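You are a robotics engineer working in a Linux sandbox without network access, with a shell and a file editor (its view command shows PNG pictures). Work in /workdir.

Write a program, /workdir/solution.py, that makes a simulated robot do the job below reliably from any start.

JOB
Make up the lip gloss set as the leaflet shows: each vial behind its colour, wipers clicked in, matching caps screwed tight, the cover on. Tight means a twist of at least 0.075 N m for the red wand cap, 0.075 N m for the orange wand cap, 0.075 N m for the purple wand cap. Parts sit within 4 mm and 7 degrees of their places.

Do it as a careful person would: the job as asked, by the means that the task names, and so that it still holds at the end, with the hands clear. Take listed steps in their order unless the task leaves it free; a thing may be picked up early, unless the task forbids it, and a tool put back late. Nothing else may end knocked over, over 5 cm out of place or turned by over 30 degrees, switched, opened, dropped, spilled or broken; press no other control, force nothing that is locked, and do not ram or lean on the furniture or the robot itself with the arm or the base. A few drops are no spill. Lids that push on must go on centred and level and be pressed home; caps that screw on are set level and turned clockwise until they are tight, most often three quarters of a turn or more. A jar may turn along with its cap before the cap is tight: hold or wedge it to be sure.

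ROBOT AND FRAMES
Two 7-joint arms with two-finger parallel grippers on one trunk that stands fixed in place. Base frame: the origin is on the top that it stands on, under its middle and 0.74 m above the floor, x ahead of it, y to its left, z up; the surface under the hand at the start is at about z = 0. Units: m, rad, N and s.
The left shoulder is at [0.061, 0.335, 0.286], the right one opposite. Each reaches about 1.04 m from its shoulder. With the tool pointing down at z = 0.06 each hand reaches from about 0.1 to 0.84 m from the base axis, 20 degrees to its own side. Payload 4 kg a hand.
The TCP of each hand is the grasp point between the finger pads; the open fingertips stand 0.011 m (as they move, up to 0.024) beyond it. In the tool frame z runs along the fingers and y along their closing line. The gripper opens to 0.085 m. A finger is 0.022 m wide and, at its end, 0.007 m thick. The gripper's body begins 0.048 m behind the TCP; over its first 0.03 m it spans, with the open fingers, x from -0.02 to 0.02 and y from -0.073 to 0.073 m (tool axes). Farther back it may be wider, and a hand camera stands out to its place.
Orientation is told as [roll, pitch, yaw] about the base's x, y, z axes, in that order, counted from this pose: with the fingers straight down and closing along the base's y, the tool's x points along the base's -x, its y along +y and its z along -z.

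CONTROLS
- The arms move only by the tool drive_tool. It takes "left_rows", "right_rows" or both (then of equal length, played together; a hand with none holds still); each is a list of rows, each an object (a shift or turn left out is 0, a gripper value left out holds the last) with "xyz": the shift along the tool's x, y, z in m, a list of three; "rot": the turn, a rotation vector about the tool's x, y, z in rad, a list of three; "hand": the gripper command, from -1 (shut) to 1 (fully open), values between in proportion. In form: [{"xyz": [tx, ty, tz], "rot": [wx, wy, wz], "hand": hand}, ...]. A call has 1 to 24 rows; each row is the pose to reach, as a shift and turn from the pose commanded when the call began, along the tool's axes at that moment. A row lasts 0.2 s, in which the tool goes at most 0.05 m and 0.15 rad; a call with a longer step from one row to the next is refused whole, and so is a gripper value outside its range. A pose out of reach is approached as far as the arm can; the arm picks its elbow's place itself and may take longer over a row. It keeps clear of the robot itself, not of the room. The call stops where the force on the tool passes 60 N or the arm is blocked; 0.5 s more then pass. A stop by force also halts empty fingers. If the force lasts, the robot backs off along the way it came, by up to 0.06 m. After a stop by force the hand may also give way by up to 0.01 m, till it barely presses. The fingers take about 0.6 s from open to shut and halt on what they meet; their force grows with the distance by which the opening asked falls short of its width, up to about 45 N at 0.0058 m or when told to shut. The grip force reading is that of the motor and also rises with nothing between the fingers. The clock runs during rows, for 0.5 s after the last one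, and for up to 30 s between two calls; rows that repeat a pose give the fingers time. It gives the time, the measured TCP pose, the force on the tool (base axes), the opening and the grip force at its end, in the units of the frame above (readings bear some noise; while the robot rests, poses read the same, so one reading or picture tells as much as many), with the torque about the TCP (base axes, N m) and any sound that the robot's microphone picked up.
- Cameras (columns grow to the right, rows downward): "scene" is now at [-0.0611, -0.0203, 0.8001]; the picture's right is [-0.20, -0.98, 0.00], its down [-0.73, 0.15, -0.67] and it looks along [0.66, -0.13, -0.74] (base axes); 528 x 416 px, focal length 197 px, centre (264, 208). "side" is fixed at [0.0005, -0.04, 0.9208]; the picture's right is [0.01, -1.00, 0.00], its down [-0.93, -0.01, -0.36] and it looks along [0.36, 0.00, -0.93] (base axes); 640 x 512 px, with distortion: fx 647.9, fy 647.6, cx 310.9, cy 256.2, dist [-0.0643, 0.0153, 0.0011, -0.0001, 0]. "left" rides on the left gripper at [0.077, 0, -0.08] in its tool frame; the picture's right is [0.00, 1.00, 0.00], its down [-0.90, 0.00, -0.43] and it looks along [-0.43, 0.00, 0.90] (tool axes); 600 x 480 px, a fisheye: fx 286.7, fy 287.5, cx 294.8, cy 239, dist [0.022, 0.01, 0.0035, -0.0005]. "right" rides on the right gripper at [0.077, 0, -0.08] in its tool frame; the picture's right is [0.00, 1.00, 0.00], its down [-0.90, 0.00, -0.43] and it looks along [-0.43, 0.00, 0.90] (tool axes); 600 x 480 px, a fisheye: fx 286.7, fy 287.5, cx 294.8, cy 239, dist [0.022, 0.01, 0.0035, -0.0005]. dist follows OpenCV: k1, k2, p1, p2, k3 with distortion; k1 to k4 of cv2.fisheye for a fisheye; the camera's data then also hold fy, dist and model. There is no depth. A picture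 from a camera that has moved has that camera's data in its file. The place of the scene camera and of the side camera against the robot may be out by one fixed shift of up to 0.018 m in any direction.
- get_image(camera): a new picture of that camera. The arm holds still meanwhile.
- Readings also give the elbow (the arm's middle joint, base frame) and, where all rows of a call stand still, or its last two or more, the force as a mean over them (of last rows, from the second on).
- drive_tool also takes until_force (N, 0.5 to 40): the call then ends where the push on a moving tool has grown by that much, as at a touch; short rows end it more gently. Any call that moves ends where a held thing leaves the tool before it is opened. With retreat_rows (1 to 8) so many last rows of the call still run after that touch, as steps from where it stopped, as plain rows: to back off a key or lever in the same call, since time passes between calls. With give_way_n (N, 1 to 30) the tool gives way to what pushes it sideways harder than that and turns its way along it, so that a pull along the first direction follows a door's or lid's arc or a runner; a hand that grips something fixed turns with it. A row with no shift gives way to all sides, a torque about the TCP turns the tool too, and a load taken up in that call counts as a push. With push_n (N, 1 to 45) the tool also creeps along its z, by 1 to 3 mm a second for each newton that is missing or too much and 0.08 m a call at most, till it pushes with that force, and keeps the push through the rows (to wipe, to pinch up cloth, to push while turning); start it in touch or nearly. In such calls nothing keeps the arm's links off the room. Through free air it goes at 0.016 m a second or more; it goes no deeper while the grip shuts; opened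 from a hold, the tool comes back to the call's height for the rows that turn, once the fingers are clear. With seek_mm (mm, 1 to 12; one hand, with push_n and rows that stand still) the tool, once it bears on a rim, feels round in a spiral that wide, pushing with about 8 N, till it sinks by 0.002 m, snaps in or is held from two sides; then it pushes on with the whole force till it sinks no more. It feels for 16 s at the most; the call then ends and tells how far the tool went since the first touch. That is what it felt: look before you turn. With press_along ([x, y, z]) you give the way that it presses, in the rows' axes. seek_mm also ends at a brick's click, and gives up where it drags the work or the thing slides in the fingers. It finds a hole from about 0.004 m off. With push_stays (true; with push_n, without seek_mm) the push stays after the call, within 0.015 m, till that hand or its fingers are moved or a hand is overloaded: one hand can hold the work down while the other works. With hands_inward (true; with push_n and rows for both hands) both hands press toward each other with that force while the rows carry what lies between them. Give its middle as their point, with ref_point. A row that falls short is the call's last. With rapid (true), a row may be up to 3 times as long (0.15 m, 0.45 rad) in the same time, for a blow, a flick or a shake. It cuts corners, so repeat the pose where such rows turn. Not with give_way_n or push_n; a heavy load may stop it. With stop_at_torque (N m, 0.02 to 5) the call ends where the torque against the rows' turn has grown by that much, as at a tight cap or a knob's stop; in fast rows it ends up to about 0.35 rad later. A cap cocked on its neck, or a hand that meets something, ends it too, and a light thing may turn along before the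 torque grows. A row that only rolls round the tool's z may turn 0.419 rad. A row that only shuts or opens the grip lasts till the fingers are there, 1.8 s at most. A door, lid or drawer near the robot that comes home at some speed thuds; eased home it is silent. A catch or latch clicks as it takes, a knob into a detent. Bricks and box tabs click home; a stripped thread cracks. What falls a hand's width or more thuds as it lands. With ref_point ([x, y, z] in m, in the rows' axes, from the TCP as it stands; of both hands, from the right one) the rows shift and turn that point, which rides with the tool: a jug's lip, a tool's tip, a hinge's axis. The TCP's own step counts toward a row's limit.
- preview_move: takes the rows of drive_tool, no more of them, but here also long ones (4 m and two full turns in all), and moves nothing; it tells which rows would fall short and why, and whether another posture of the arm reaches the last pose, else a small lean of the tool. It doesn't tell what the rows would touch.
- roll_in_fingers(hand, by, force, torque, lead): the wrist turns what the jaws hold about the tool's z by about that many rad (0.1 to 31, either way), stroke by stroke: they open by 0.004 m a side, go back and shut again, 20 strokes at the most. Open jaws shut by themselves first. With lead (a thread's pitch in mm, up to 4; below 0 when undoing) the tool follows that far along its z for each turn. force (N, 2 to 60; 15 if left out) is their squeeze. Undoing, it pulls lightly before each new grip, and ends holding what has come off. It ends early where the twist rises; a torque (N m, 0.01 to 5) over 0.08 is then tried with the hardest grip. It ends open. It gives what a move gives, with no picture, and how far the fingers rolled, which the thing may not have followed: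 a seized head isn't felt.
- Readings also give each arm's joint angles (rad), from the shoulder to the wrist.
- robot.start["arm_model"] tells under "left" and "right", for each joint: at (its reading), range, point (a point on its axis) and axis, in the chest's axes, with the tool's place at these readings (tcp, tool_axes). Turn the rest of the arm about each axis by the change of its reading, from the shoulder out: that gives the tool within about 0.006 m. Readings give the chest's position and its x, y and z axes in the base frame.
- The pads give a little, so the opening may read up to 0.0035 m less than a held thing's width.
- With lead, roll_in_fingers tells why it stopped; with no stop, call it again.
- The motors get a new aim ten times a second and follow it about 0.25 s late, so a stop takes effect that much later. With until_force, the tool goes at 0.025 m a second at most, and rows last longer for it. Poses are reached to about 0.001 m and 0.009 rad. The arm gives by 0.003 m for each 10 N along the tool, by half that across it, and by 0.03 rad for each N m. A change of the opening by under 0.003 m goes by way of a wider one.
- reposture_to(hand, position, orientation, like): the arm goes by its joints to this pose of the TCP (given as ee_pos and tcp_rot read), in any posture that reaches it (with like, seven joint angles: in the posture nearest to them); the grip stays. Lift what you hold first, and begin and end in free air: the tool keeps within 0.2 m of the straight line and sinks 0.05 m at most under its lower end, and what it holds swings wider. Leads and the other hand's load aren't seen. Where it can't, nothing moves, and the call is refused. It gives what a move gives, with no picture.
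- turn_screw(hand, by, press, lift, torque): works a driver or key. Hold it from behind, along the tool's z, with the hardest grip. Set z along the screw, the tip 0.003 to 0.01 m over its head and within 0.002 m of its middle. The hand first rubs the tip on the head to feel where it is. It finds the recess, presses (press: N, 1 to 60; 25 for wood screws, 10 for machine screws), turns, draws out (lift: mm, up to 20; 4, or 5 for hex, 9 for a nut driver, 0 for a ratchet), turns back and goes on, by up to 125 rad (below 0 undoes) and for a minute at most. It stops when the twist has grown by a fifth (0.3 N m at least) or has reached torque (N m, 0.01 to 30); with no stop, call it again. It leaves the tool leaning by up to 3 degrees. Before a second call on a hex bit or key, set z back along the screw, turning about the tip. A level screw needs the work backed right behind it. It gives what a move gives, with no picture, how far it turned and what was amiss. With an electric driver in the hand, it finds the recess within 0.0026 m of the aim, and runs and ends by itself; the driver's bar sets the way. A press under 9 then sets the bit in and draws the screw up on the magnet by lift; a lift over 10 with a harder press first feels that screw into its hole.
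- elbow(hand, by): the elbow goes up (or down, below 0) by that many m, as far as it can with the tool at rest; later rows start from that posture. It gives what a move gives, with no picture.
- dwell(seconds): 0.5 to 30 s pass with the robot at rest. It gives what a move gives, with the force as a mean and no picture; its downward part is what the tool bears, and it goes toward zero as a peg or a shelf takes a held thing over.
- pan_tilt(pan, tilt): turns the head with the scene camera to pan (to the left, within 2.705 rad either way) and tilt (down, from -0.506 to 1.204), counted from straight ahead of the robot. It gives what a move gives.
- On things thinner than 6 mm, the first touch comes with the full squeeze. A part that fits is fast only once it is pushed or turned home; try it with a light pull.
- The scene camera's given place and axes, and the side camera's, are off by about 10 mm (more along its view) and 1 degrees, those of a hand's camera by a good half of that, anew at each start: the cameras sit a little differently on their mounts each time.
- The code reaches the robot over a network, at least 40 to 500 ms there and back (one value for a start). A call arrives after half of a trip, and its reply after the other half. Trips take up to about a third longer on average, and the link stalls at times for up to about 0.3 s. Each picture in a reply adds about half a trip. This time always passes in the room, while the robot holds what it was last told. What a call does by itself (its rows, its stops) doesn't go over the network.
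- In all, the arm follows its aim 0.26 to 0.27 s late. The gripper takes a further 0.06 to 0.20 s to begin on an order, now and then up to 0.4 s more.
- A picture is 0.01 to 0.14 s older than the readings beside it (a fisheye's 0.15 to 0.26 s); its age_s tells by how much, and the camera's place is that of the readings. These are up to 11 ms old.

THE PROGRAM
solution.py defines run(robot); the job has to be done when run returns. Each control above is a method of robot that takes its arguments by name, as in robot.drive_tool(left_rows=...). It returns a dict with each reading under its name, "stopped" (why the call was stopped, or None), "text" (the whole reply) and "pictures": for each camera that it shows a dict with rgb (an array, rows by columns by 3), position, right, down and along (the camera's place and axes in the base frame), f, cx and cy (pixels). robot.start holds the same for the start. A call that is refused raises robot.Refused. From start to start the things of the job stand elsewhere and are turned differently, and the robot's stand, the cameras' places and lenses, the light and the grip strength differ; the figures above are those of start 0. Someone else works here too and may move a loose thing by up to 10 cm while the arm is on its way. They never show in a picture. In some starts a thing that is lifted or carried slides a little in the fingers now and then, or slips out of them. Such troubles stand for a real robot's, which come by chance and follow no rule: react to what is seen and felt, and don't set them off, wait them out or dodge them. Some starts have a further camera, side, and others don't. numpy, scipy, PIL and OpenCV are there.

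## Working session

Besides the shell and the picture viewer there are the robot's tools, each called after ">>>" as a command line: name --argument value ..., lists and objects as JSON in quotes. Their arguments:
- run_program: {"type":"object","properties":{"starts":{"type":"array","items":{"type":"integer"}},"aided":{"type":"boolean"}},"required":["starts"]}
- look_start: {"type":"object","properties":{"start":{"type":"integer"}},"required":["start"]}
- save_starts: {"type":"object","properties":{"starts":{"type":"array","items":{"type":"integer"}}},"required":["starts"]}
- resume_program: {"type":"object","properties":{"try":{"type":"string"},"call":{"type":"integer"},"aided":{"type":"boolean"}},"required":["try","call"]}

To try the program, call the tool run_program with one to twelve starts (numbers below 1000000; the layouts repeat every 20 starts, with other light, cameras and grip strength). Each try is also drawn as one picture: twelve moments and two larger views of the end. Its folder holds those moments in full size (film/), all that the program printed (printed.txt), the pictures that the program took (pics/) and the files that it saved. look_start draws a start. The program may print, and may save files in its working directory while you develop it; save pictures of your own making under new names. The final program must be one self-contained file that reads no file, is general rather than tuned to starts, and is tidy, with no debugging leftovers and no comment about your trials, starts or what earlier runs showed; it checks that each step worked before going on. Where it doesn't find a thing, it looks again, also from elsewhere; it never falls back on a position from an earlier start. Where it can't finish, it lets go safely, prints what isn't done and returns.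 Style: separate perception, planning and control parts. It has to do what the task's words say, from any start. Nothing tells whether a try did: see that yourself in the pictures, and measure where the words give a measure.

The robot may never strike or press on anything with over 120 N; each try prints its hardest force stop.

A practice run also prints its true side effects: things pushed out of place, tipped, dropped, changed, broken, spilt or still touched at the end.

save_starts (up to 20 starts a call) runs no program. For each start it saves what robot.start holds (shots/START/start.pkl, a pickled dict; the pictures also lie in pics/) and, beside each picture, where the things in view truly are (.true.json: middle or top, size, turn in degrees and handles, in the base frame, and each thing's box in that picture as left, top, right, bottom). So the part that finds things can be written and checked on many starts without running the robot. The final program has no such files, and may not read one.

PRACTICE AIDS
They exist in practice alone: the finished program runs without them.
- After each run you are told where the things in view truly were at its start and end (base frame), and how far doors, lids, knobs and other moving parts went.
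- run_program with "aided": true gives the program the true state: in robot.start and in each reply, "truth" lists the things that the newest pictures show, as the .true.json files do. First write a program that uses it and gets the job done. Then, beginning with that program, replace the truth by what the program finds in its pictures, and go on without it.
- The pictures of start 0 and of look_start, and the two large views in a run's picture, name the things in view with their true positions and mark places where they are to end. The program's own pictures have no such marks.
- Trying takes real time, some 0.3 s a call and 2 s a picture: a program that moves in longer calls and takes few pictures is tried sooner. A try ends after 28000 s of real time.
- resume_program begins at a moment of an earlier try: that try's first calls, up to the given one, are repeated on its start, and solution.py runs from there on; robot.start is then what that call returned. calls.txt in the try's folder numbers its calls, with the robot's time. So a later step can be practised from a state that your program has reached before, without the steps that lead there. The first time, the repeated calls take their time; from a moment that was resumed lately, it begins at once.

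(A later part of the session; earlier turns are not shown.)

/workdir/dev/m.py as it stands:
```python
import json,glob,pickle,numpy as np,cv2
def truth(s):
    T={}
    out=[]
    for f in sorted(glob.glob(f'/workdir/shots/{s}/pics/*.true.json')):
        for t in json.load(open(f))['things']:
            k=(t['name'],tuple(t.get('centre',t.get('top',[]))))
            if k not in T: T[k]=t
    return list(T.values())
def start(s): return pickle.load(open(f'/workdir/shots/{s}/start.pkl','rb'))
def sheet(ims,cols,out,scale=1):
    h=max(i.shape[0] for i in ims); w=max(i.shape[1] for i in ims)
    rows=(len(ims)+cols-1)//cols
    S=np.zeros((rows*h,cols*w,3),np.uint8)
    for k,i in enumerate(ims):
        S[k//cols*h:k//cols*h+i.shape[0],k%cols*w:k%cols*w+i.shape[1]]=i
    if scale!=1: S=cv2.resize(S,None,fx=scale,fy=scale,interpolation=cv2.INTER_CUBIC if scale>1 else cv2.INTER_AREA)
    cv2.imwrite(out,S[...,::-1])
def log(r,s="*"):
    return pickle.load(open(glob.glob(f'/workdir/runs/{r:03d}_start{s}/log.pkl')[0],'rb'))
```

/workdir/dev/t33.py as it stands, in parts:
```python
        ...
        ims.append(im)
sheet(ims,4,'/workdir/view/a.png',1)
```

```bash
cd /workdir/dev && cat dv.py | head -60; ls ../runs/030_start71/pics | grep png | tr '\n' ' '; cat > v6.py <<'EOF'
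from dv import *
import glob
r,s=int(sys.argv[1]),sys.argv[2]; idx=list(map(int,sys.argv[3].split(',')))
ims=[]
for i in idx:
    f=glob.glob('/workdir/runs/%03d_start%s/pics/%03d_*.png'%(r,s,i))[0]
    im=np.ascontiguousarray(cv2.imread(f)[::-1,::-1,::-1]); cv2.putText(im,f.split('/')[-1],(5,25),0,.8,(0,255,0),2); ims.append(im)
sheet(ims,int(sys.argv[4]) if len(sys.argv)>4 else 3,'/workdir/view/a.png',float(sys.argv[5]) if len(sys.argv)>5 else .8)
EOF
```

```text
import sys,os,glob,types,pickle,time
from m import *
PARTS=sorted(glob.glob('/workdir/dev/p[0-9]_*.py'))
S=types.ModuleType('S'); sys.modules['S']=S
for f in PARTS: exec(compile(open(f).read(),f,'exec'),S.__dict__)
globals().update({k:v for k,v in S.__dict__.items() if not k.startswith('__')})
np.set_printoptions(linewidth=200,suppress=True,precision=2)
def tpose(t): return shift(t['centre'][0],t['centre'][1],t['foot_top_z'][0])@turn(z=np.radians(t['yaw']))
def ps(P): return '%s %s'%(np.round(P[:3,3]*1e3,2),np.round(np.degrees(Rotation.from_matrix(P[:3,:3]).as_euler('xyz')),1))
def draw(view,shape,pose,size=300,half=None,screens=(),marks=True):
    e=match_edges(view,shape,pose,2,screens); u=view.project(apply(pose,e.points))
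    if len(u)==0: u=view.project(apply(pose,[shape.middle]))
    c=np.round((u.max(0)+u.min(0))/2); half=half or int((u.max(0)-u.min(0)).max()*.6+8)
    k=size/(2*half+1)
    M=np.array([[k,0,(half+.5-c[0])*k-.5],[0,k,(half+.5-c[1])*k-.5]])
    im=cv2.warpAffine(np.clip(view.rgb,0,255).astype(np.uint8),M,(size,size),flags=cv2.INTER_CUBIC)
    if marks:
      for p,f in zip(u,e.found&(abs(e.misses(pose))<1.2)):
        q=M@np.r_[p,1]; cv2.circle(im,(int(round(q[0])),int(round(q[1]))),1,(0,255,0) if f else (0,200,255),-1)
    return np.ascontiguousarray(im[::-1,::-1])
def loadviews(r,s="*",sel=slice(None)):
    out=[];cams={}
    for p in log(r,s)[sel]:
        if p['side'] not in cams:
            c=cams[p['side']]=HandCamera.__new__(HandCamera); c.size=(480,600); c.__dict__.update(p['cam'])
        v=View(cams[p['side']],cv2.imdecode(p['png'],-1),p['tool'],p['opening']); v.load=[Box(*b) for b in p.get('load',[])]; v.info={k:x for k,x in p.items() if k!='png'}; out.append(v)
    return out
def u8(v,g=1): return np.ascontiguousarray(np.clip(v.rgb*g,0,255).astype(np.uint8)[::-1,::-1])
def crop(v,P,half,size=300,g=1.2):
    u=v.project(np.array([P],float))[0]
    return cv2.resize(cv2.getRectSubPix(np.clip(v.rgb*g,0,255).astype(np.uint8),(2*half,2*half),tuple(map(float,u)))[::-1,::-1],(size,size),interpolation=cv2.INTER_CUBIC)
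def recal(V,sel):
    m=stand_model()
    for side in SIDES:
        W=[v for v in sel if v.info['side']==side]
        if not W: continue
        W[0].camera.mount=shift(*CAMERA_PLACE) @ turn(y=-CAMERA_PITCH) @ turn(z=np.pi / 2)
        fits=[fit_shape(m.standing,mark_guesses(m,[v])[0],[v],freedom(height=.01,tip=.02)) for v in W]
        r=calibrate_mount(W[0].camera,m.standing,fits); print('cal',side,ps(r),ps(W[0].camera.mount))
def picviews(r,s,n=None):
    st=start(s%20); out=[]; cams={}
    for f in sorted(glob.glob(f'/workdir/runs/{r:03d}_start{s}/pics/*.png'))[:n and n+4]:
        if os.path.basename(f).startswith('000'): continue
        j=json.load(open(f[:-3]+'json')); side=f[:-4].split('_')[-1]; rgb=cv2.imread(f)[...,::-1]
        if side not in cams: cams[side]=HandCamera({**j,'rgb':rgb})
        c=cams[side]; R=np.array([j['right'],j['down'],j['along']]).T; R=Rotation.from_matrix(R).as_matrix()
        out.append(View(c,rgb,frame(j['position'],R)@inverse(c.mount),.085))
    return out[:n]
000_left.png 000_right.png 000_scene.png 000_side.png 007_left.png 009_left.png 012_left.png 014_left.png 017_left.png 019_left.png 022_right.png 024_right.png 027_right.png 029_right.png 032_right.png 034_right.png 037_right.png 039_right.png 042_right.png 044_right.png 047_right.png 051_left.png 054_left.png 056_left.png 059_left.png 061_left.png 064_left.png 066_left.png 071_left.png 085_left.png 094_left.png 096_left.png 099_left.png 101_left.png 106_left.png 115_left.png 122_left.png 125_left.png 128_left.png 131_left.png 143_left.png 145_left.png 150_left.png 157_left.png 170_left.png 172_left.png 174_left.png 177_left.png 179_left.png 181_left.png 182_left.png 184_left.png 189_left.png 198_left.png 207_left.png 220_left.png 222_left.png 226_left.png 238_left.png 250_left.png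 270_left.png 272_left.png 277_left.png 284_left.png 296_left.png 313_left.png 315_left.png 319_left.png 327_left.png 338_left.png 352_left.png 354_left.png 359_left.png 368_left.png 376_left.png 392_left.png 394_left.png 398_left.png 405_left.png 417_left.png 
```

```bash
cd /workdir/dev && python3 v6.py 30 71 85,106,115,122,131,150,157,170,198 3 .7
```

```text
(no output)
```

View /workdir/view/a.png

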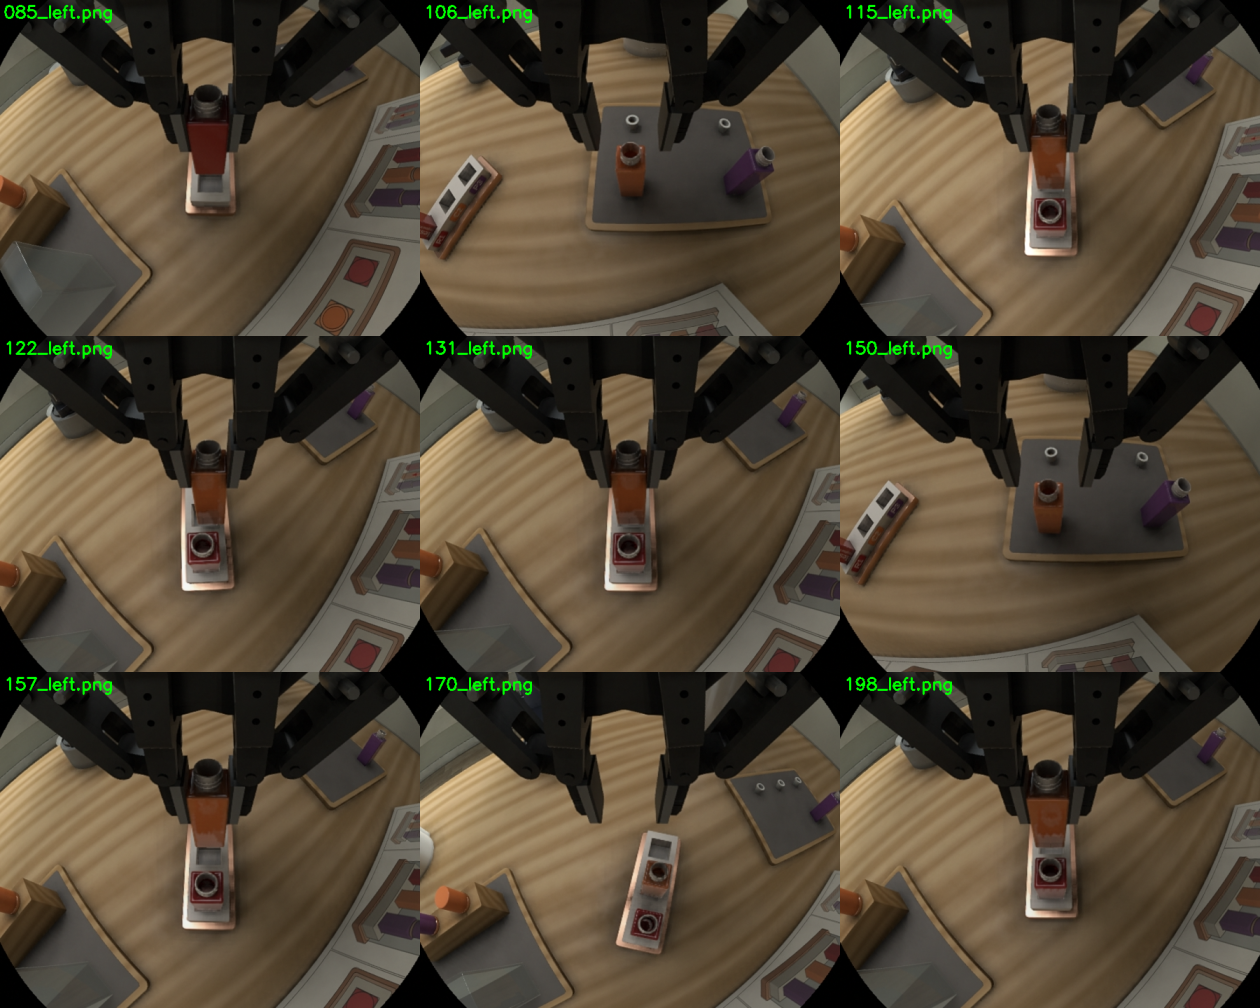

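```bash
cd /workdir/dev && cat p2_find.py
```

```text
# ======================================================================================
# Perception: the things and how to find them
# ======================================================================================

FALLEN, UPSIDE_DOWN = 0.3, 2.8
TUMBLING = freedom(height=0.01, tip=0.2)


@dataclass
class Model:
    """One sort of thing, which mostly stands at one of its levels.  Things with patches (each a paint and
    points that show it) are found by their blobs, at any of their tilts; the others by the marks on their top.
    A box may also have tumbled onto other faces, which are listed from the easiest to right to the hardest."""
    kind: str
    standing: Shape
    boxes: list
    symmetry: int
    allowed: np.ndarray
    bare: Shape = None
    patches: tuple = ()
    tilts: tuple = ()
    levels: tuple = (0.0,)
    headings: tuple = tuple(np.radians(np.arange(0, 180, 4)))
    least_support: float = 0.5
    tumbles: tuple = ()

    @property
    def sure_support(self):
        return 0.5 + self.least_support / 2

    @cached_property
    def unmarked(self):
        return replace(self.bare, marks=())

    @property
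    def axis(self):
        """The ends of its pieces along its axis."""
        return lattice([0], [0], [z for box in self.boxes for z in (box.low[2], box.high[2])])

    @property
    def lying(self):
        """Its pose when it lies on its side with its middle over the origin."""
        return (shift(z=self.boxes[0].high[0]) @ turn(y=np.radians(self.tilts[0]))
                @ shift(z=-self.standing.middle[2]))

    def resting(self, attitude):
        """Its pose on the table, over the origin, when it is turned in a given way."""
        corners = np.concatenate([box.moved(attitude).corners() for box in self.boxes])
        return shift(*-corners.mean(0)[:2], -corners[:, 2].min()) @ attitude

    def shape(self, pose):
        """Upright, a thing's lower parts are hidden or in shadow; upside down, the marks on its top are."""
        if tilt(pose) < FALLEN or not self.bare:
            return self.standing
        return self.bare if tilt(pose) < UPSIDE_DOWN else self.unmarked

    def settled(self, pose):
        """The pose, laid flat on the table or a board if it is nearly so.  Shadow makes a lying thing look higher."""
        for level in (0, BOARD_TOP) if self.tilts and tilt(pose) > 1 else ():
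            flat = shift(*apply(pose, self.standing.middle)[:2], level) @ turn(z=fall_line(pose)) @ self.lying
            above = apply(pose, self.axis)[:, 2] - apply(flat, self.axis)[:, 2]
            if -0.002 < above.min() and above.max() < 0.0055:
                return flat
        return pose

    def can_rest(self, pose, supports):
        """Whether a pose is above the table and, for a fallen thing, on it or on one of some boxes."""
        lowest = min(box.moved(pose).corners()[:, 2].min() for box in self.boxes)
        beneath = apply(pose, self.axis) - (self.boxes[0].high[1] + 0.007) * UP
        return lowest > -0.015 and (tilt(pose) < FALLEN or lowest < BOARD_TOP + 0.007
                                    or any(box.distance(beneath).min() < 0.002 for box in supports))


def vial_model(colour):
    boxes = [block(VIAL_HALF, VIAL_HALF, 0, VIAL_SHOULDER), block(NECK_RADIUS, NECK_RADIUS, 0, VIAL_HEIGHT)]
    middle = (0, 0, VIAL_SHOULDER / 2)
    bodies = ((bevelled(boxes[0], 0.0011), colour), (cylinder(NECK_RADIUS, VIAL_SHOULDER, VIAL_HEIGHT), "any"))
    bore = loop(circle(NECK_BORE, VIAL_HEIGHT, 20)[::-1], "light")
    patches = ((colour, lattice((-0.008, 0.008), (-0.008, 0.008), (0.004, 0.02, 0.04, 0.054))),
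               ("white", circle(0.007, VIAL_HEIGHT - 0.002, 8)))
    return Model("vial", Shape(middle, (bore,), bodies), boxes, 4, freedom(height=0.01, tip=0.02),
                 Shape(middle, (), bodies), patches, (90, 60, 30), (BOARD_TOP,))


def wiper_model():
    bore = loop(circle(WIPER_BORE, WIPER_HEIGHT, 20)[::-1], "light")
    middle = (0, 0, WIPER_FLANGE)
    ring = Shape(middle, (loop(circle(WIPER_RADIUS, WIPER_HEIGHT), "light"), bore))
    body = np.r_[circle(WIPER_FOOT, 0), cylinder(WIPER_BODY, WIPER_TAPER, WIPER_FLANGE)]
    bare = Shape(middle, (bore,), ((cylinder(WIPER_RADIUS, WIPER_FLANGE, WIPER_HEIGHT), "any"), (body, "any")))
    return Model("wiper", ring, [block(WIPER_RADIUS, WIPER_RADIUS, 0, WIPER_HEIGHT)], 12,
                 freedom(height=0.01, tip=0.03, spin=1e-5), bare, (("white", circle(WIPER_BODY, 0.014, 8)),),
                 (79, 40, 180), (BOARD_TOP, SOCKET_FLOOR + WIPER_SEAT), least_support=0.6)


def cap_model(colour):
    middle = (0, 0, CAP_HEIGHT / 2)
    bodies = ((cylinder(CAP_RADIUS, CAP_BAND, CAP_HEIGHT), colour), (cylinder(CAP_RADIUS, 0, CAP_BAND), "any"),
              (cylinder(WAND_RADIUS, -WAND_LENGTH, 0)[::2], "any"))
    boxes = [block(CAP_RADIUS, CAP_RADIUS, 0, CAP_HEIGHT), block(WAND_RADIUS, WAND_RADIUS, -WAND_LENGTH, 0)]
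    patches = ((colour, cylinder(0.008, 0.007, 0.028)[::4]), ("white", lattice([0], [0], np.arange(-0.046, 0, 0.006))))
    return Model("cap", Shape(middle, (), bodies[:2]), boxes, 12, freedom(height=0.01, tip=0.01, spin=1e-5),
                 Shape(middle, (), bodies), patches, (90, 78, 55, 30, 105, 130), (RACK_TOP, SOCKET_FLOOR + CAP_RESTING))


def cover_model():
    box, top = block(*COVER_HALF, 0, COVER_HEIGHT), loop(rectangle(*COVER_HALF, COVER_HEIGHT), "any")
    badge = loop(circle(BADGE_RADIUS, COVER_HEIGHT, 90), "any")
    standing = Shape((0, 0, COVER_HEIGHT), (top, badge), ((box.corners(), "any"),))
    bare = Shape((0, 0, COVER_HEIGHT / 2), (badge,), ((box.corners(), "cool"),), clear=True)
    return Model("cover", standing, [box], 2, freedom(height=0.01, tip=0.02), bare, levels=(0.001, BOARD_TOP + 0.001),
                 least_support=0.58, tumbles=(turn(y=np.pi / 2), turn(y=np.pi), turn(x=np.pi / 2)))


def stand_model():
    sockets = [loop(rectangle(SOCKET_HALF, SOCKET_HALF, STAND_TOP, x)[::-1], "light") for x in SOCKETS]
    plinth = loop(rectangle(*PLINTH_HALF, PLINTH_TOP), "any")
    shape = Shape((0, 0, STAND_TOP), (loop(rectangle(*STAND_HALF, STAND_TOP), "grey"), *sockets, plinth))
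    boxes = [block(*STAND_HALF, 0, STAND_TOP), block(*PLINTH_HALF, 0, PLINTH_TOP)]
    return Model("stand", shape, boxes, 2, freedom(), shape, least_support=0.55)


def board_model(felt_half, *fittings):
    shape = Shape((0, 0, BOARD_TOP), (loop(rectangle(*felt_half, BOARD_TOP), "grey"),))
    boxes = [block(*np.add(felt_half, BOARD_RIM), 0, BOARD_TOP), *fittings]
    return Model("board", shape, boxes, 2, freedom(), least_support=0.35)


def leaflet_model():
    """The leaflet's frame lies in the middle of its foot, with x pointing away from its reader."""
    lean = turn(y=LEAFLET_LEAN)
    edge = apply(lean, [(0, y * LEAFLET_HALF, z * LEAFLET_HEIGHT / 3) for y, z in ((1, 1), (1, 0), (-1, 0), (-1, 1))])
    boxes = [Box(lean, (0, -LEAFLET_HALF, 0), (0.02, LEAFLET_HALF, LEAFLET_HEIGHT)),
             Box(np.eye(4), (0.07, -LEAFLET_HALF, 0), (LEAFLET_DEPTH, LEAFLET_HALF, 0.11))]
    return Model("leaflet", Shape((0, 0, 0), (Stroke(edge[:-1], edge[1:], "grey"),)), boxes, 1, freedom(),
                 headings=tuple(np.radians(np.arange(-15, 16))), least_support=0.2)


def refine(model, guess, views, screens=(), reach=8.0):
    """Fit a thing at rest, from a guess at its pose.  Unless the views speak against it, one that is nearly
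    upright is set upright, and back on its usual level if it seems to have sunk in."""
    allowed = model.allowed if tilt(guess) < FALLEN else TUMBLING
    fit = fit_shape(model.shape(guess), guess, views, allowed, screens, reach)
    if model.shape(fit.pose) is not model.shape(guess):
        fit = fit_shape(model.shape(fit.pose), fit.pose, views, allowed, screens, 3)
    if tilt(fit.pose) > 0.1 or model.allowed[2] < 0.001:
        return fit
    middle = model.standing.middle
    pose = shift(*apply(fit.pose, middle) - middle) @ turn(z=heading(fit.pose))
    allowed = model.allowed * (1, 1, 1, 1e-4, 1e-4, 1)
    if 0 < model.levels[0] - pose[2, 3] < 0.005:
        pose[2, 3], allowed[2] = model.levels[0], 1e-5
    upright = fit_shape(model.standing, pose, views, allowed, screens, 5)
    return upright if tilt(fit.pose) < 1.5 * model.allowed[3] or upright.support > fit.support - 0.05 else fit


def excused(shape, fit, screens):
    """The same fit, judged with each view allowed its own small error of calibration."""
    judged = []
    for edges in fit.edges:
        own = fit_shape(shape, fit.pose, [edges.view], freedom(0.001, spin=1e-5), screens, 5)
        error = inverse(fit.pose) @ own.pose
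        small = length(error[:3, 3]) < 0.0025
        judged.append(replace(own.edges[0], points=apply(error, own.edges[0].points)) if small else edges)
    return Fit(fit.pose, judged)


def refine_held(model, guess, view, screens, overlap):
    """Fit a thing between the fingers, where it may have swivelled, or slid down by as much as they overlap it.
    A changed pose has to fit clearly better.  Glossy faces mirror the table there, so any tint counts as colour."""
    def merit(fit):
        change = inverse(guess) @ fit.pose
        slide, swivel = abs(change[2, 3]), tilt(change) + 20 * length(change[:2, 3])
        doubt = 2 * ramp(slide, 0, 0.007) + 1.6 * ramp(swivel, 0.01, 0.02)
        return fit.support - doubt / np.sqrt(np.clip(len(fit.hits[0]), 16, 120))

    def best_fit(guesses, allowed, reach):
        fits = [fit_shape(shape, pose, [view], np.array(allowed), screens, reach, axes) for pose in guesses]
        return max(fits, key=merit)

    shape = replace(model.bare, bodies=[(body, "tint" if cue in COLOURS else cue) for body, cue in model.bare.bodies])
    axes = turn(z=np.arctan2(-view.tool[0, 1], view.tool[1, 1]))[:3, :3]
    slid = best_fit([raised(guess, -slide) for slide in np.arange(-0.004, overlap, 0.004)],
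                    (0.0001, 0.0001, 0.005, 0.002, 0.002, 0.002), 8)
    swivels = [view.tool @ turn(y=angle) @ inverse(view.tool) for angle in (0, -0.08, 0.08)]
    swivelled = best_fit([swivel @ pose for swivel in swivels for pose in (guess, slid.pose)],
                         (0.002, 0.0001, 0.005, 0.002, 0.1, 0.002), 12)
    return max(slid, swivelled, key=merit) if swivelled.support > 0.6 else slid


def paint_share(views, paint, points, screens=()):
    """How much of those points (along the last axis) that the views show has the paint."""
    seen = np.array([view.shows(points, screens) for view in views])
    shares = np.array([sample(view.haze[paint], view.project(points)) for view in views]) / 255
    return (shares * seen).sum((0, -1)) / np.maximum(seen.sum((0, -1)), 1)


def badge_shows(model, pose, views, screens):
    """Whether the views show the cover's badge, by its rim or by its tint, where a pose has it."""
    rings = apply(pose, [circle(share * BADGE_RADIUS, COVER_HEIGHT) for share in (0.5, 1.7)])
    for view in views:
        inside, around = sample(view.rgb, view.project(rings))[:, view.shows(rings[0], screens)] @ CUES["tint"]
        if np.sum(inside - around > 3.5) > max(10, 0.7 * len(inside)):
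            return True
    badge = replace(model.bare, bodies=())
    return Fit(pose, [match_edges(view, badge, pose, 2, screens) for view in views]).support > 0.5


def looks_like_cover(model, pose, views, screens):
    """An upright cover shows its badge.  A fallen one casts a green haze within its outline
    and has no badge at its mouth."""
    if tilt(pose) < FALLEN:
        return badge_shows(model, pose, views, screens)
    hazy = []
    for edges in (match_edges(view, model.unmarked, pose, 2, screens) for view in views):
        if len(edges.pixels):
            across = edges.pixels[:, None] + np.r_[-6:-2, 3:7][:, None] * edges.normals[:, None]
            inside, outside = (sample(edges.view.rgb, across) @ CUES["tint"]).reshape(-1, 2, 4).mean(2).T
            hazy.extend(outside - inside > 2)
    mouth = pose @ shift(z=-COVER_HEIGHT)
    return sum(hazy) > max(130, 0.6 * len(hazy)) and not badge_shows(model, mouth, views, screens)


def believable(model, fit, screens, expected):
    """Whether a fit has the right paint and can rest there.
    Unless it is where expected, two views must bear it out."""
    views = [edges.view for edges in fit.edges]
    unmoved = expected is not None and length(apply(fit.pose, model.axis) - apply(expected, model.axis)).max() < 0.003
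    painted = all(paint_share(views, paint, apply(fit.pose, points)) > 0.3 for paint, points in model.patches[:1])
    alike = painted and (model.kind != "cover" or looks_like_cover(model, fit.pose, views, screens))
    borne_out = fit.support >= model.least_support and fit.witnesses >= (1 if unmoved else 2)
    return alike and borne_out and model.can_rest(fit.pose, screens)


def blob_rays(view, paint):
    """Rays to the middles of those blobs of a paint that have the size of a part."""
    _, _, stats, middles = cv2.connectedComponentsWithStats(np.uint8(view.haze[paint] > 100))
    widths, areas = stats[:, 2:4].max(1), stats[:, 4]
    return view.rays(middles[(areas > 25) & (widths < (50 if paint == "white" else 200))])


def blob_places(views, paint, screens):
    """Points over the table where the rays to blobs meet, those that most views agree on first."""
    points = np.zeros((0, 3))
    for (a, first), (b, second) in itertools.combinations([(view, blob_rays(view, paint)) for view in views], 2):
        first, second = np.broadcast_arrays(first[:, None], second)
        normal, apart = np.cross(first, second), b.eye - a.eye
        s, t = ((np.cross(apart, rays) * normal).sum(-1) / (length(normal) ** 2 + 1e-9) for rays in (second, first))
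        on_first, on_second = a.eye + s[..., None] * first, b.eye + t[..., None] * second
        meet = (length(normal) > 0.12) & (length(on_first - on_second) < 0.009)
        meet &= (np.minimum(s, t) > 0.06) & (np.maximum(s, t) < 0.45)
        points = np.r_[points, (on_first + on_second)[meet] / 2]
    points = points[(points[:, 2] > -0.012) & (points[:, 2] < 0.13)]
    for box in screens:
        points = points[box.distance(points) > 0]
    places = []
    while len(points):
        near = length(points[:, None] - points) < 0.009
        members = near[near.sum(1).argmax()]
        places.append(np.median(points[members], 0))
        points = points[~members]
    return places


def upright_guesses(model, place):
    """Poses of an upright thing with its middle at a place, or over the level nearest to that."""
    foot = place[2] - model.standing.middle[2]
    level = min(model.levels, key=lambda level: abs(level - foot))
    return [shift(*place[:2], z) @ spin for z in ((level, foot) if abs(level - foot) > 0.004 else (level,))
            for spin in spins(16)[:4 if model.symmetry == 4 else 1]]


def fallen_guesses(model, place, views, screens):
    """Poses of a fallen thing with its middle at a place; of a thing with two paints, those that suit them best."""
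    headings = 8 if len(model.patches) == 1 else 48
    poses = [shift(*place) @ spin @ turn(y=np.radians(degrees)) @ shift(*np.negative(model.standing.middle))
             for degrees in model.tilts for spin in spins(1 if degrees == 180 else headings)]
    poses = [pose for pose in poses if model.can_rest(pose, screens)]
    if not poses or len(model.patches) == 1:
        return poses
    close = nearest_views(views, place, screens)
    main, other = (paint_share(close, paint, np.array([apply(pose, points) for pose in poses]), screens)
                   for paint, points in model.patches)
    return [poses[k] for k in np.argsort(-main - other / 2)[:4] if main[k] > 0.3]


MAP_CELL = 0.002
MAP_GRID = np.stack(np.meshgrid(np.arange(-0.05, 0.72, MAP_CELL), np.arange(-0.62, 0.74, MAP_CELL), [0.0],
                                indexing="ij"), -1)[:, :, 0]
DIRECTIONS = np.arange(16) * np.pi / 8


def edge_maps(views, cue, height):
    """For each direction, a map of how well the views agree on such an edge at a given height."""
    totals = np.zeros((len(DIRECTIONS), *MAP_GRID.shape[:2]), np.float32)
    counts = np.zeros(MAP_GRID.shape[:2], np.float32)
    for view in views:
        middle = (view.eye[:2] - MAP_GRID[0, 0, :2]) / MAP_CELL
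        radius = 1.2 * (view.eye[2] - height) / MAP_CELL
        window = tuple(slice(max(0, int(m - radius)), int(m + radius)) for m in middle)
        points = MAP_GRID[window] + (0, 0, height)
        seen = view.shows(points)
        smooth = cv2.GaussianBlur(view.rgb @ np.float32(CUES.get(cue, CUES["grey"])), (0, 0), 1.0)
        fall = -np.stack(np.gradient(sample(smooth, view.project(points))), -1)
        strength, angle = ramp(length(fall), 2, 7) * seen, np.arctan2(fall[..., 1], fall[..., 0])
        for total, direction in zip(totals, DIRECTIONS):
            agreement = np.cos(angle - np.float32(direction))
            edges = strength * ramp(abs(agreement) if cue == "any" else agreement, 0.85, 0.95)
            total[window] += seen * cv2.dilate(np.float32(edges), np.ones((3, 3)))
        counts[window] += seen
    return (totals + 0.02) / (counts + 0.1)


def mark_guesses(model, views, near=None, spacings=(0.008, 0.008, 0.2)):
    """Likely poses of an upright thing: where the marks on its top best match the views' edges."""
    top, marks = model.standing.middle[2], model.standing.marks
    points, ways = map(np.concatenate, zip(*(m.spread(length(m.ends - m.starts) / 0.007) for m in marks)))
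    distinct = [k for k in np.unique(np.round(points / 0.003), axis=0, return_index=True)[1] if points[k, 2] == top]
    points, ways = points[distinct], ways[distinct]
    rows, columns = MAP_GRID.shape[:2]
    border = int(length(points[:, :2]).max() / MAP_CELL) + 2
    best, poses = np.zeros((rows, columns), np.float32), np.zeros((rows, columns, 2))
    for level in model.levels:
        maps = np.pad(edge_maps(views, marks[0].cue, level + top), ((0,), (border,), (border,)))
        for angle in model.headings:
            cells = np.round(apply(turn(z=angle), points)[:, :2] / MAP_CELL).astype(int) + border
            normals = np.round((np.arctan2(-ways[:, 0], ways[:, 1]) + angle) / DIRECTIONS[1]).astype(int)
            score = np.zeros_like(best)
            for (row, column), normal in zip(cells, normals % len(DIRECTIONS)):
                score += maps[normal, row:row + rows, column:column + columns]
            score = cv2.blur(score, (3, 3))
            poses[score > best] = level, angle
            best = np.maximum(best, score)
    if near is not None:
        best *= length(MAP_GRID[..., :2] - near[:2]) < 0.13
    guesses = []
    for spacing in (*spacings, 0.0):
        cell = np.unravel_index(best.argmax(), best.shape)
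        guesses.append(shift(*MAP_GRID[cell][:2], poses[cell][0]) @ turn(z=poses[cell][1]))
        best *= length(MAP_GRID - MAP_GRID[cell]) > spacing
    return guesses


def tumbled_guesses(model, tumble, views, screens, near):
    """The likeliest pose of a clear box that has tumbled onto another face, both ways round."""
    resting = model.resting(tumble)
    size = model.boxes[0].moved(resting).corners().max(0)
    face = Shape((0, 0, size[2]), (loop(rectangle(*size), "cool"),))
    places = mark_guesses(replace(model, standing=face, levels=(0.002, 0.012)), views, near, [0.025] * 7)
    fits = [fit_shape(model.unmarked, place @ resting, nearest_views(views, place[:3, 3], screens), TUMBLING,
                      screens, 24) for place in places]
    best = max(fits, key=lambda fit: np.sum(np.concatenate(fit.hits) - 0.5))
    return [best.pose @ inverse(resting) @ spin @ resting for spin in spins(2)]


def leaning_guesses(model, upright):
    """Poses of a box that leans to the front or the back, with its top where an upright pose has it."""
    top = shift(*model.standing.middle)
    return [upright @ top @ turn(x=angle) @ inverse(top) for angle in (0.4, -0.4, 0.7, -0.7)]


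def nearest_views(views, point, screens=(), count=4):
    """The views that show a point best."""
    def cost(view):
        return length(view.eye - point) + 1.0 * ~view.shows([point])[0] + 0.2 * ~view.shows([point], screens)[0]
    return sorted(views, key=cost)[:count]


def search(model, views, screens, barred, expected=None, near=None):
    """The best fit of a thing outside the barred boxes, or None.
    The expected pose gets the benefit of the doubt, then upright ones."""
    def batches():
        if expected is not None:
            yield [expected], 0.15
        if model.patches:
            places = blob_places(views, model.patches[0][0], screens)[:6]
            yield from ((upright_guesses(model, place), 0.05) for place in places)
            yield from ((fallen_guesses(model, place, views, screens), 0.0) for place in places)
        else:
            upright = mark_guesses(model, views, near)
            yield upright, 0.05
            if model.tumbles:
                yield from ((tumbled_guesses(model, way, views, screens, near), 0.0) for way in model.tumbles[::-1])
                yield leaning_guesses(model, upright[0]), 0.0

    best, merit = None, 0.0
    for guesses, bonus in batches():
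        for guess in guesses:
            fit = refine(model, guess, nearest_views(views, apply(guess, model.standing.middle), screens), screens)
            if guess is expected and model.patches and tilt(fit.pose) < FALLEN:
                fit = excused(model.standing, fit, screens)
            free = all(box.distance(apply(fit.pose, model.shape(fit.pose).middle)) > 0 for box in barred)
            if free and believable(model, fit, screens, expected) and fit.support + bonus > merit:
                best, merit = fit, fit.support + bonus
        if best and best.support > model.sure_support:
            break
    return best


def sight_stand(model, view, near=None):
    """Fit the stand in one view of a camera whose mount is still in doubt."""
    allowed = freedom(height=0.01, tip=0.02)
    return max((fit_shape(model.standing, guess, [view], allowed) for guess in mark_guesses(model, [view], near)),
               key=lambda fit: fit.support)


def sight_leaflet(model, views):
    """The leaflet's pose.  Unlike other long edges, its foot has paper behind it and wood beside that."""
    def paper(pose, across):
        points = apply(pose @ turn(y=LEAFLET_LEAN), lattice([0], LEAFLET_HALF * np.array(across), (0.02, 0.05, 0.08)))
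        colours = np.concatenate([sample(view.rgb, view.project(points))[view.shows(points)] for view in views])
        return (np.sum(colours @ CUES["grey"] > 25) + 1) / (len(colours) + 2)

    guesses = mark_guesses(model, views)
    contrasts = np.array([paper(pose, np.linspace(-0.9, 0.9, 10)) - paper(pose, (-1.2, -1.1, 1.1, 1.2))
                          for pose in guesses])
    return guesses[np.argmax(contrasts > contrasts.max() - 0.1)]


def read_labels(stand, views, screens=()):
    """How clearly labels show on a stand's front face, and their colours from left to right.
    They are compared with the white between them, which lies in the same light."""
    places = sorted((*SOCKETS, SOCKETS[0] / 2, SOCKETS[2] / 2))
    points = apply(stand, [lattice(x + np.linspace(-0.005, 0.005, 5), [-STAND_HALF[1]], [LABEL_LEVEL])
                           for x in places])
    facing = [view for view in views
              if unit(apply(inverse(stand), view.eye))[1] < -0.22 and view.shows(points, screens).all()]
    if not facing:
        return 0.0, None
    logs = np.log(np.median([sample(view.rgb, view.project(points)).mean(1) for view in facing], 0) + 3)
    labels = logs[::2] - logs[1::2].mean(0)
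    red, blue = (labels[:, [0, 2]] - labels[:, [1]]).T
    by_hue = sorted(COLOURS, key=HUES.get)
    return np.median(red + 0.48 * blue), [by_hue[rank] for rank in np.arctan2(blue, red).argsort().argsort()]
```

```bash
cd /workdir/dev && cat p1_see.py
```

```text
# ======================================================================================
# Perception: cameras and pictures
# ======================================================================================

TABLE_COLOUR = np.array([139.0, 120.0, 92.5])
HUES = {"red": (-17, 20), "orange": (-53, -24), "purple": (32, 80)}
CUES = {"light": (0.1, 0.5, 0.4),     # brightness, with white well above wood and copper
        "grey": (-1.33, 0.0, 2.0),    # zero on wood in any light, above it on paper and felt
        "cool": (-1.5, 0.0, 1.7),     # higher through the cover, whatever lies behind it
        "tint": (1.18, -2.0, 0.82)}   # zero on wood and on greys, above it on the gloss colours


class HandCamera:
    """A fisheye on a gripper.  Its mount and its colour balance are learnt during the run."""

    def __init__(self, picture):
        self.focal = np.array([picture["f"], picture["fy"]])
        self.centre = np.array([picture["cx"], picture["cy"]])
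        self.size = picture["rgb"].shape[:2]
        self.warp = np.r_[np.asarray(picture["dist"])[::-1], 1.0]
        self.mount = shift(*CAMERA_PLACE) @ turn(y=-CAMERA_PITCH) @ turn(z=np.pi / 2)
        self.gain = None

    def balance(self, rgb):
        """Set the gains from the table's wood, which fills most of a picture from above."""
        pixels = cv2.blur(rgb[:len(rgb) * 5 // 8], (5, 5)).reshape(-1, 3) + 1.0
        red, blue = np.log(pixels[:, [0, 2]] / pixels[:, [1]]).T
        lit = pixels[:, 1] > 30
        warmth = red - blue
        wood = lit & (abs(warmth - np.percentile(warmth[lit], 65)) < 0.15)
        level = np.median(pixels[wood, 1]) * np.exp([np.median(red[wood]), 0, np.median(blue[wood])])
        self.gain = (TABLE_COLOUR / level).astype(np.float32)

    def pixels(self, points):
        radius = length(points[..., :2]) + 1e-12
        angle = np.arctan2(radius, points[..., 2])
        scale = angle * np.polyval(self.warp, angle ** 2) / radius
        return self.centre + self.focal * points[..., :2] * scale[..., None]

    def rays(self, pixels):
        flat = (np.asarray(pixels, float) - self.centre) / self.focal
        angle = radius = length(flat)
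        for _ in range(6):
            angle = radius / np.polyval(self.warp, angle ** 2)
        return np.concatenate([unit(flat) * np.sin(angle)[..., None], np.cos(angle)[..., None]], -1)


def sample(image, pixels):
    """Bilinear samples of an image at an array of pixel places."""
    grid = np.asarray(pixels, np.float32)
    rows = grid.reshape(len(grid), -1, 2)
    values = cv2.remap(image, rows, None, cv2.INTER_LINEAR, borderMode=cv2.BORDER_REPLICATE)
    return values.reshape(grid.shape[:-1] + image.shape[2:])


class Viewpoint:
    """A hand camera at a tool pose, with the hand and its load in front of it."""

    def __init__(self, camera, tool, opening, load=()):
        self.camera, self.tool, self.opening = camera, tool, opening
        self.hand = [box.grown(0.0005).moved(tool) for box in finger_boxes(opening)]
        self.load = [box.moved(tool) for box in load]

    @property
    def pose(self):
        return self.tool @ self.camera.mount

    @property
    def eye(self):
        return self.pose[:3, 3]

    def project(self, points):
        return self.camera.pixels(apply(inverse(self.pose), points))

    def rays(self, pixels):
        return self.camera.rays(pixels) @ self.pose[:3, :3].T

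    def shows(self, points, screens=()):
        """For each point, whether it is in the picture and behind neither the hand nor a screen."""
        pixels = self.project(points)
        rows, columns = self.camera.size
        seen = ((pixels > 4) & (pixels < (columns - 5, 0.88 * rows))).all(-1)
        seen &= length((pixels - self.camera.centre) / self.camera.focal) < 1.1
        for box in (*self.hand, *self.load, *screens):
            seen &= ~box.hides(self.eye, points)
        return seen


class View(Viewpoint):
    """A picture with the viewpoint that it was taken from."""

    def __init__(self, camera, rgb, tool, opening, load=()):
        super().__init__(camera, tool, opening, load)
        if camera.gain is None:
            camera.balance(rgb)
        self.rgb = rgb.astype(np.float32) * camera.gain

    def unloaded(self):
        """The same view, in which the hand's load counts as hiding nothing."""
        view = copy.copy(self)
        view.load = []
        return view

    @cached_property
    def paint(self):
        """For white and for each gloss colour, how much each pixel looks like it (0 to 255)."""
        smooth = cv2.GaussianBlur(self.rgb, (0, 0), 0.7)
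        logs = np.log(smooth + 3)
        red, blue = logs[..., 0] - logs[..., 1], logs[..., 2] - logs[..., 1]
        hue = np.degrees(np.arctan2(blue, red))
        vivid = ramp(red + 0.48 * blue, 0.08, 0.17) * ramp(logs.max(-1), np.log(28), np.log(40))
        paint = {colour: vivid * ramp(hue, low - 4, low) * ramp(hue, high + 4, high)
                 for colour, (low, high) in HUES.items()}
        around = cv2.medianBlur(np.uint8(np.minimum(smooth[..., 2], 255)), 51)
        pale = (1 - vivid) * ramp(red - blue, 0.25, 0.15)
        paint["white"] = pale * ramp(smooth[..., 2] / (around + 10.0), 1.1, 1.3)
        return {name: np.uint8(255 * share) for name, share in paint.items()}

    @cached_property
    def haze(self):
        """The paints, blurred so that thin fringes fade and near misses still count."""
        return {name: cv2.GaussianBlur(share, (0, 0), 2.0) for name, share in self.paint.items()}


# ======================================================================================
# Perception: outlines and their fit to pictures
# ======================================================================================

@dataclass
class Stroke:
    """Directed edges in a thing's frame.  The cue names the image that is stronger on their
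    left as seen; "any" stands for a change of colour of either sign."""
    starts: np.ndarray
    ends: np.ndarray
    cue: str

    def spread(self, counts):
        """So many points on each edge, with their directions."""
        counts = np.clip(counts, 1, 40).astype(int)
        edge = np.repeat(np.arange(len(counts)), counts)
        share = np.concatenate([np.arange(1, count + 1) / (count + 1) for count in counts])
        ways = (self.ends - self.starts)[edge]
        return self.starts[edge] + share[:, None] * ways, ways

    def surrounds(self, eye, points):
        """For each point, whether the eye sees it inside this convex loop."""
        return ((points - eye) @ np.cross(self.ends - eye, self.starts - eye).T > 0).all(1)


def loop(corners, cue):
    return Stroke(corners, np.roll(corners, -1, 0), cue)


def silhouette(corners, eye, cue):
    """The outline of a convex body as seen from the eye."""
    along = unit(corners.mean(0) - eye)
    across = unit(np.cross(along, np.eye(3)[np.argmin(abs(along))]))
    rays = corners - eye
    flat = np.c_[rays @ across, rays @ np.cross(across, along)] / (rays @ along)[:, None]
    return loop(corners[cv2.convexHull(np.float32(1000 * flat), returnPoints=False).ravel()], cue)


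@dataclass
class Shape:
    """What a thing looks like: strokes on its top, and the joint silhouette of convex bodies,
    each given as its corners and its cue.  Its riders are boxes that it carries and that hide parts of it.
    The strokes of a clear thing also show from behind."""
    middle: tuple
    marks: tuple = ()
    bodies: tuple = ()
    riders: tuple = ()
    clear: bool = False

    def marks_in_sight(self, eye):
        if self.clear:
            return [mark for mark in self.marks if abs(unit(eye - mark.starts[0])[2]) > 0.2]
        return self.marks if unit(eye - self.middle)[2] > 0.4 else ()

    def outline(self, eye, spacing=0.0105):
        """Points at an angular spacing, their directions and the cue, for each stroke in sight."""
        rims = [silhouette(corners, eye, cue) for corners, cue in self.bodies]
        for k, stroke in enumerate((*rims, *self.marks_in_sight(eye))):
            angles = length(unit(stroke.ends - eye) - unit(stroke.starts - eye))
            points, ways = stroke.spread(angles / spacing - 1)
            free = np.ones(len(points), bool)
            for rim in rims:
                if k < len(rims) and rim is not stroke:
                    free &= ~rim.surrounds(eye, points)
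            yield points[free], ways[free], stroke.cue


@dataclass
class Edges:
    """Points of an outline (in the thing's frame) and the picture's edges matched to them."""
    view: View
    points: np.ndarray
    pixels: np.ndarray
    normals: np.ndarray
    found: np.ndarray

    def misses(self, pose):
        """How many pixels each point lies outside its edge."""
        return ((self.view.project(apply(pose, self.points)) - self.pixels) * self.normals).sum(1)

    def slopes(self, pose, pivot):
        """How the misses change as the points shift and turn along the axes of a pivot pose."""
        points = apply(pose, self.points)
        moved = self.view.project(points[:, None] + 1e-5 * pivot[:3, :3].T)
        along = ((moved - self.view.project(points)[:, None]) * self.normals[:, None]).sum(-1) / 1e-5
        return np.c_[along, np.cross(apply(inverse(pivot), points), along)]


def nearest_edges(view, pixels, normals, cue, reach):
    """Along each normal, the offset of the likeliest edge within reach, and whether there is one."""
    per_pixel, margin = 4, 10
    offsets = np.arange(-int(reach * per_pixel) - margin, int(reach * per_pixel) + margin + 1) / per_pixel
    lines = pixels[:, None] + offsets[:, None] * normals[:, None]
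    aside = np.c_[normals[:, 1], -normals[:, 0]][:, None]
    profiles = sum(sample(view.rgb, lines + k * aside) for k in (-1, 0, 1)) / 3
    fall = -gaussian_filter1d(profiles, 0.65 * per_pixel, axis=1, order=1) * per_pixel
    fall = length(fall) if cue == "any" else fall @ CUES.get(cue, CUES["tint"])
    peaks = (fall >= np.roll(fall, 1, 1)) & (fall > np.roll(fall, -1, 1)) & (abs(offsets) <= reach)
    peaks &= fall > {"light": 4.0, "any": 2.5}.get(cue, 2.0)
    if cue in COLOURS:
        paint = sample(view.paint[cue], lines) / 255
        tint = paint * (profiles @ CUES["tint"]) / (profiles.sum(-1) + 1)
        (paint_in, paint_out), (tint_in, tint_out) = ((np.roll(a, 6, 1), np.roll(a, -margin, 1)) for a in (paint, tint))
        peaks &= (paint_in - paint_out > 0.3) | (paint_in > 0.9) & (tint_out < 0.6 * tint_in)
    merit = peaks * np.sqrt(abs(fall)) * np.exp(-0.5 * (offsets / reach) ** 2)
    rows, best = np.arange(len(pixels)), merit.argmax(1)
    before, at, after = (fall[rows, best + k] for k in (-1, 0, 1))
    between = np.clip(0.5 * (before - after) / np.minimum(before - 2 * at + after, -1e-6), -1, 1)
    return offsets[best] + between / per_pixel, merit[rows, best] > 0


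def match_edges(view, shape, pose, reach, screens=()):
    columns = [[np.zeros((0, 3))], [np.zeros((0, 2))], [np.zeros((0, 2))], [np.zeros(0, bool)]]
    screens = [*screens, *(box.moved(pose) for box in shape.riders)]
    for points, ways, cue in shape.outline(apply(inverse(pose), view.eye)):
        seen = view.shows(apply(pose, points), screens)
        if seen.any():
            points, ways = points[seen], ways[seen]
            pixels = view.project(apply(pose, points))
            tangents = unit(view.project(apply(pose, points + 1e-3 * ways)) - pixels)
            normals = np.c_[-tangents[:, 1], tangents[:, 0]]
            offsets, found = nearest_edges(view, pixels, normals, cue, reach)
            for column, values in zip(columns, (points, pixels + offsets[:, None] * normals, normals, found)):
                column.append(values)
    return Edges(view, *map(np.concatenate, columns))


@dataclass
class Fit:
    """A fitted pose with the edges that each view offered."""
    pose: np.ndarray
    edges: list

    @cached_property
    def hits(self):
        """For each view, which of its outline points lie on an edge."""
        limits = [max(1.2, 0.0005 * e.view.camera.focal[0] / length(e.view.eye - self.pose[:3, 3]))
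                  for e in self.edges]
        return [e.found & (abs(e.misses(self.pose)) < limit) for e, limit in zip(self.edges, limits)]

    @property
    def support(self):
        """The share of the visible outline that lies on edges."""
        hits = np.concatenate(self.hits)
        return hits.sum() / max(len(hits), 16)

    @property
    def witnesses(self):
        """How many views bear the pose out."""
        return sum(hits.sum() >= max(8, 0.4 * len(hits)) for hits in self.hits)


def freedom(across=0.02, height=1e-5, tip=1e-5, spin=0.3):
    """How far a fit may shift and turn a thing, as standard deviations along level axes."""
    return np.array([across, across, height, tip, tip, spin])


def robust_step(slopes, misses, scale, gone, allowed):
    """One Gauss-Newton step that discounts stray edges and holds to a prior."""
    weights = 1 / (1 + (misses / scale) ** 2)
    prior = 1 / allowed ** 2
    normal = slopes.T @ (weights[:, None] * slopes) + np.diag(prior)
    return -np.linalg.solve(normal, slopes.T @ (weights * misses) + prior * gone)


def fit_shape(shape, guess, views, allowed, screens=(), reach=8.0, axes=np.eye(3)):
    """Move a shape from a guess until its outline lies on the views' edges.
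    It may shift and turn about its middle, along the given axes, as far as allowed."""
    pivot = frame(apply(guess, shape.middle), axes)
    held, gone = inverse(pivot) @ guess, np.zeros(6)
    reaches = [r for r in (24, 16, 12, 8, 8, 5, 3, 2, 2) if r <= reach]
    for span in reaches:
        edges = [match_edges(view, shape, pivot @ held, span, screens) for view in views]
        for _ in range(3):
            misses = np.concatenate([e.misses(pivot @ held)[e.found] for e in edges])
            slopes = np.concatenate([e.slopes(pivot @ held, pivot)[e.found] for e in edges])
            step = robust_step(slopes, misses, max(0.4, span / 4), gone, allowed)
            pivot, gone = nudged(pivot, step), gone + step
    return Fit(pivot @ held, edges)


def calibrate_mount(camera, shape, fits):
    """Refine a camera's mount from fits of the resting stand in single views from several poses.
    Returns the stand's pose, or None, with the mount unchanged, if the views disagree."""
    stand, first_mount = on_table(fits[-1].pose), camera.mount
    flips = [turn(z=np.pi * (np.cos(heading(fit.pose) - heading(stand)) < 0)) for fit in fits]
    edges = [match_edges(fit.edges[0].view, shape, fit.pose @ flip, 2) for fit, flip in zip(fits, flips)]
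    allowed, gone = np.r_[freedom(0.1, spin=1.0), [0.02] * 6], np.zeros(12)
    for scale in (30, 10, 3, 1, 0.7, 0.5, 0.5, 0.5):
        misses = np.concatenate([e.misses(stand)[e.found] for e in edges])
        slopes = np.concatenate([np.c_[e.slopes(stand, stand), -e.slopes(stand, e.view.pose)][e.found]
                                 for e in edges])
        step = robust_step(slopes, misses, scale, gone, allowed)
        stand, camera.mount, gone = nudged(stand, step[:6]), nudged(camera.mount, step[6:]), gone + step
        if scale <= 1:
            edges = [match_edges(e.view, shape, stand, 3) for e in edges]
    if min(hits.sum() / max(len(hits), 1) for hits in Fit(stand, edges).hits) < 0.5:
        camera.mount = first_mount
        return None
    return stand
```

```bash
cd /workdir/dev && python3 v6.py 30 71 170,172,174,177,179,181,182,184,189 3 .7
```

```text
(no output)
```

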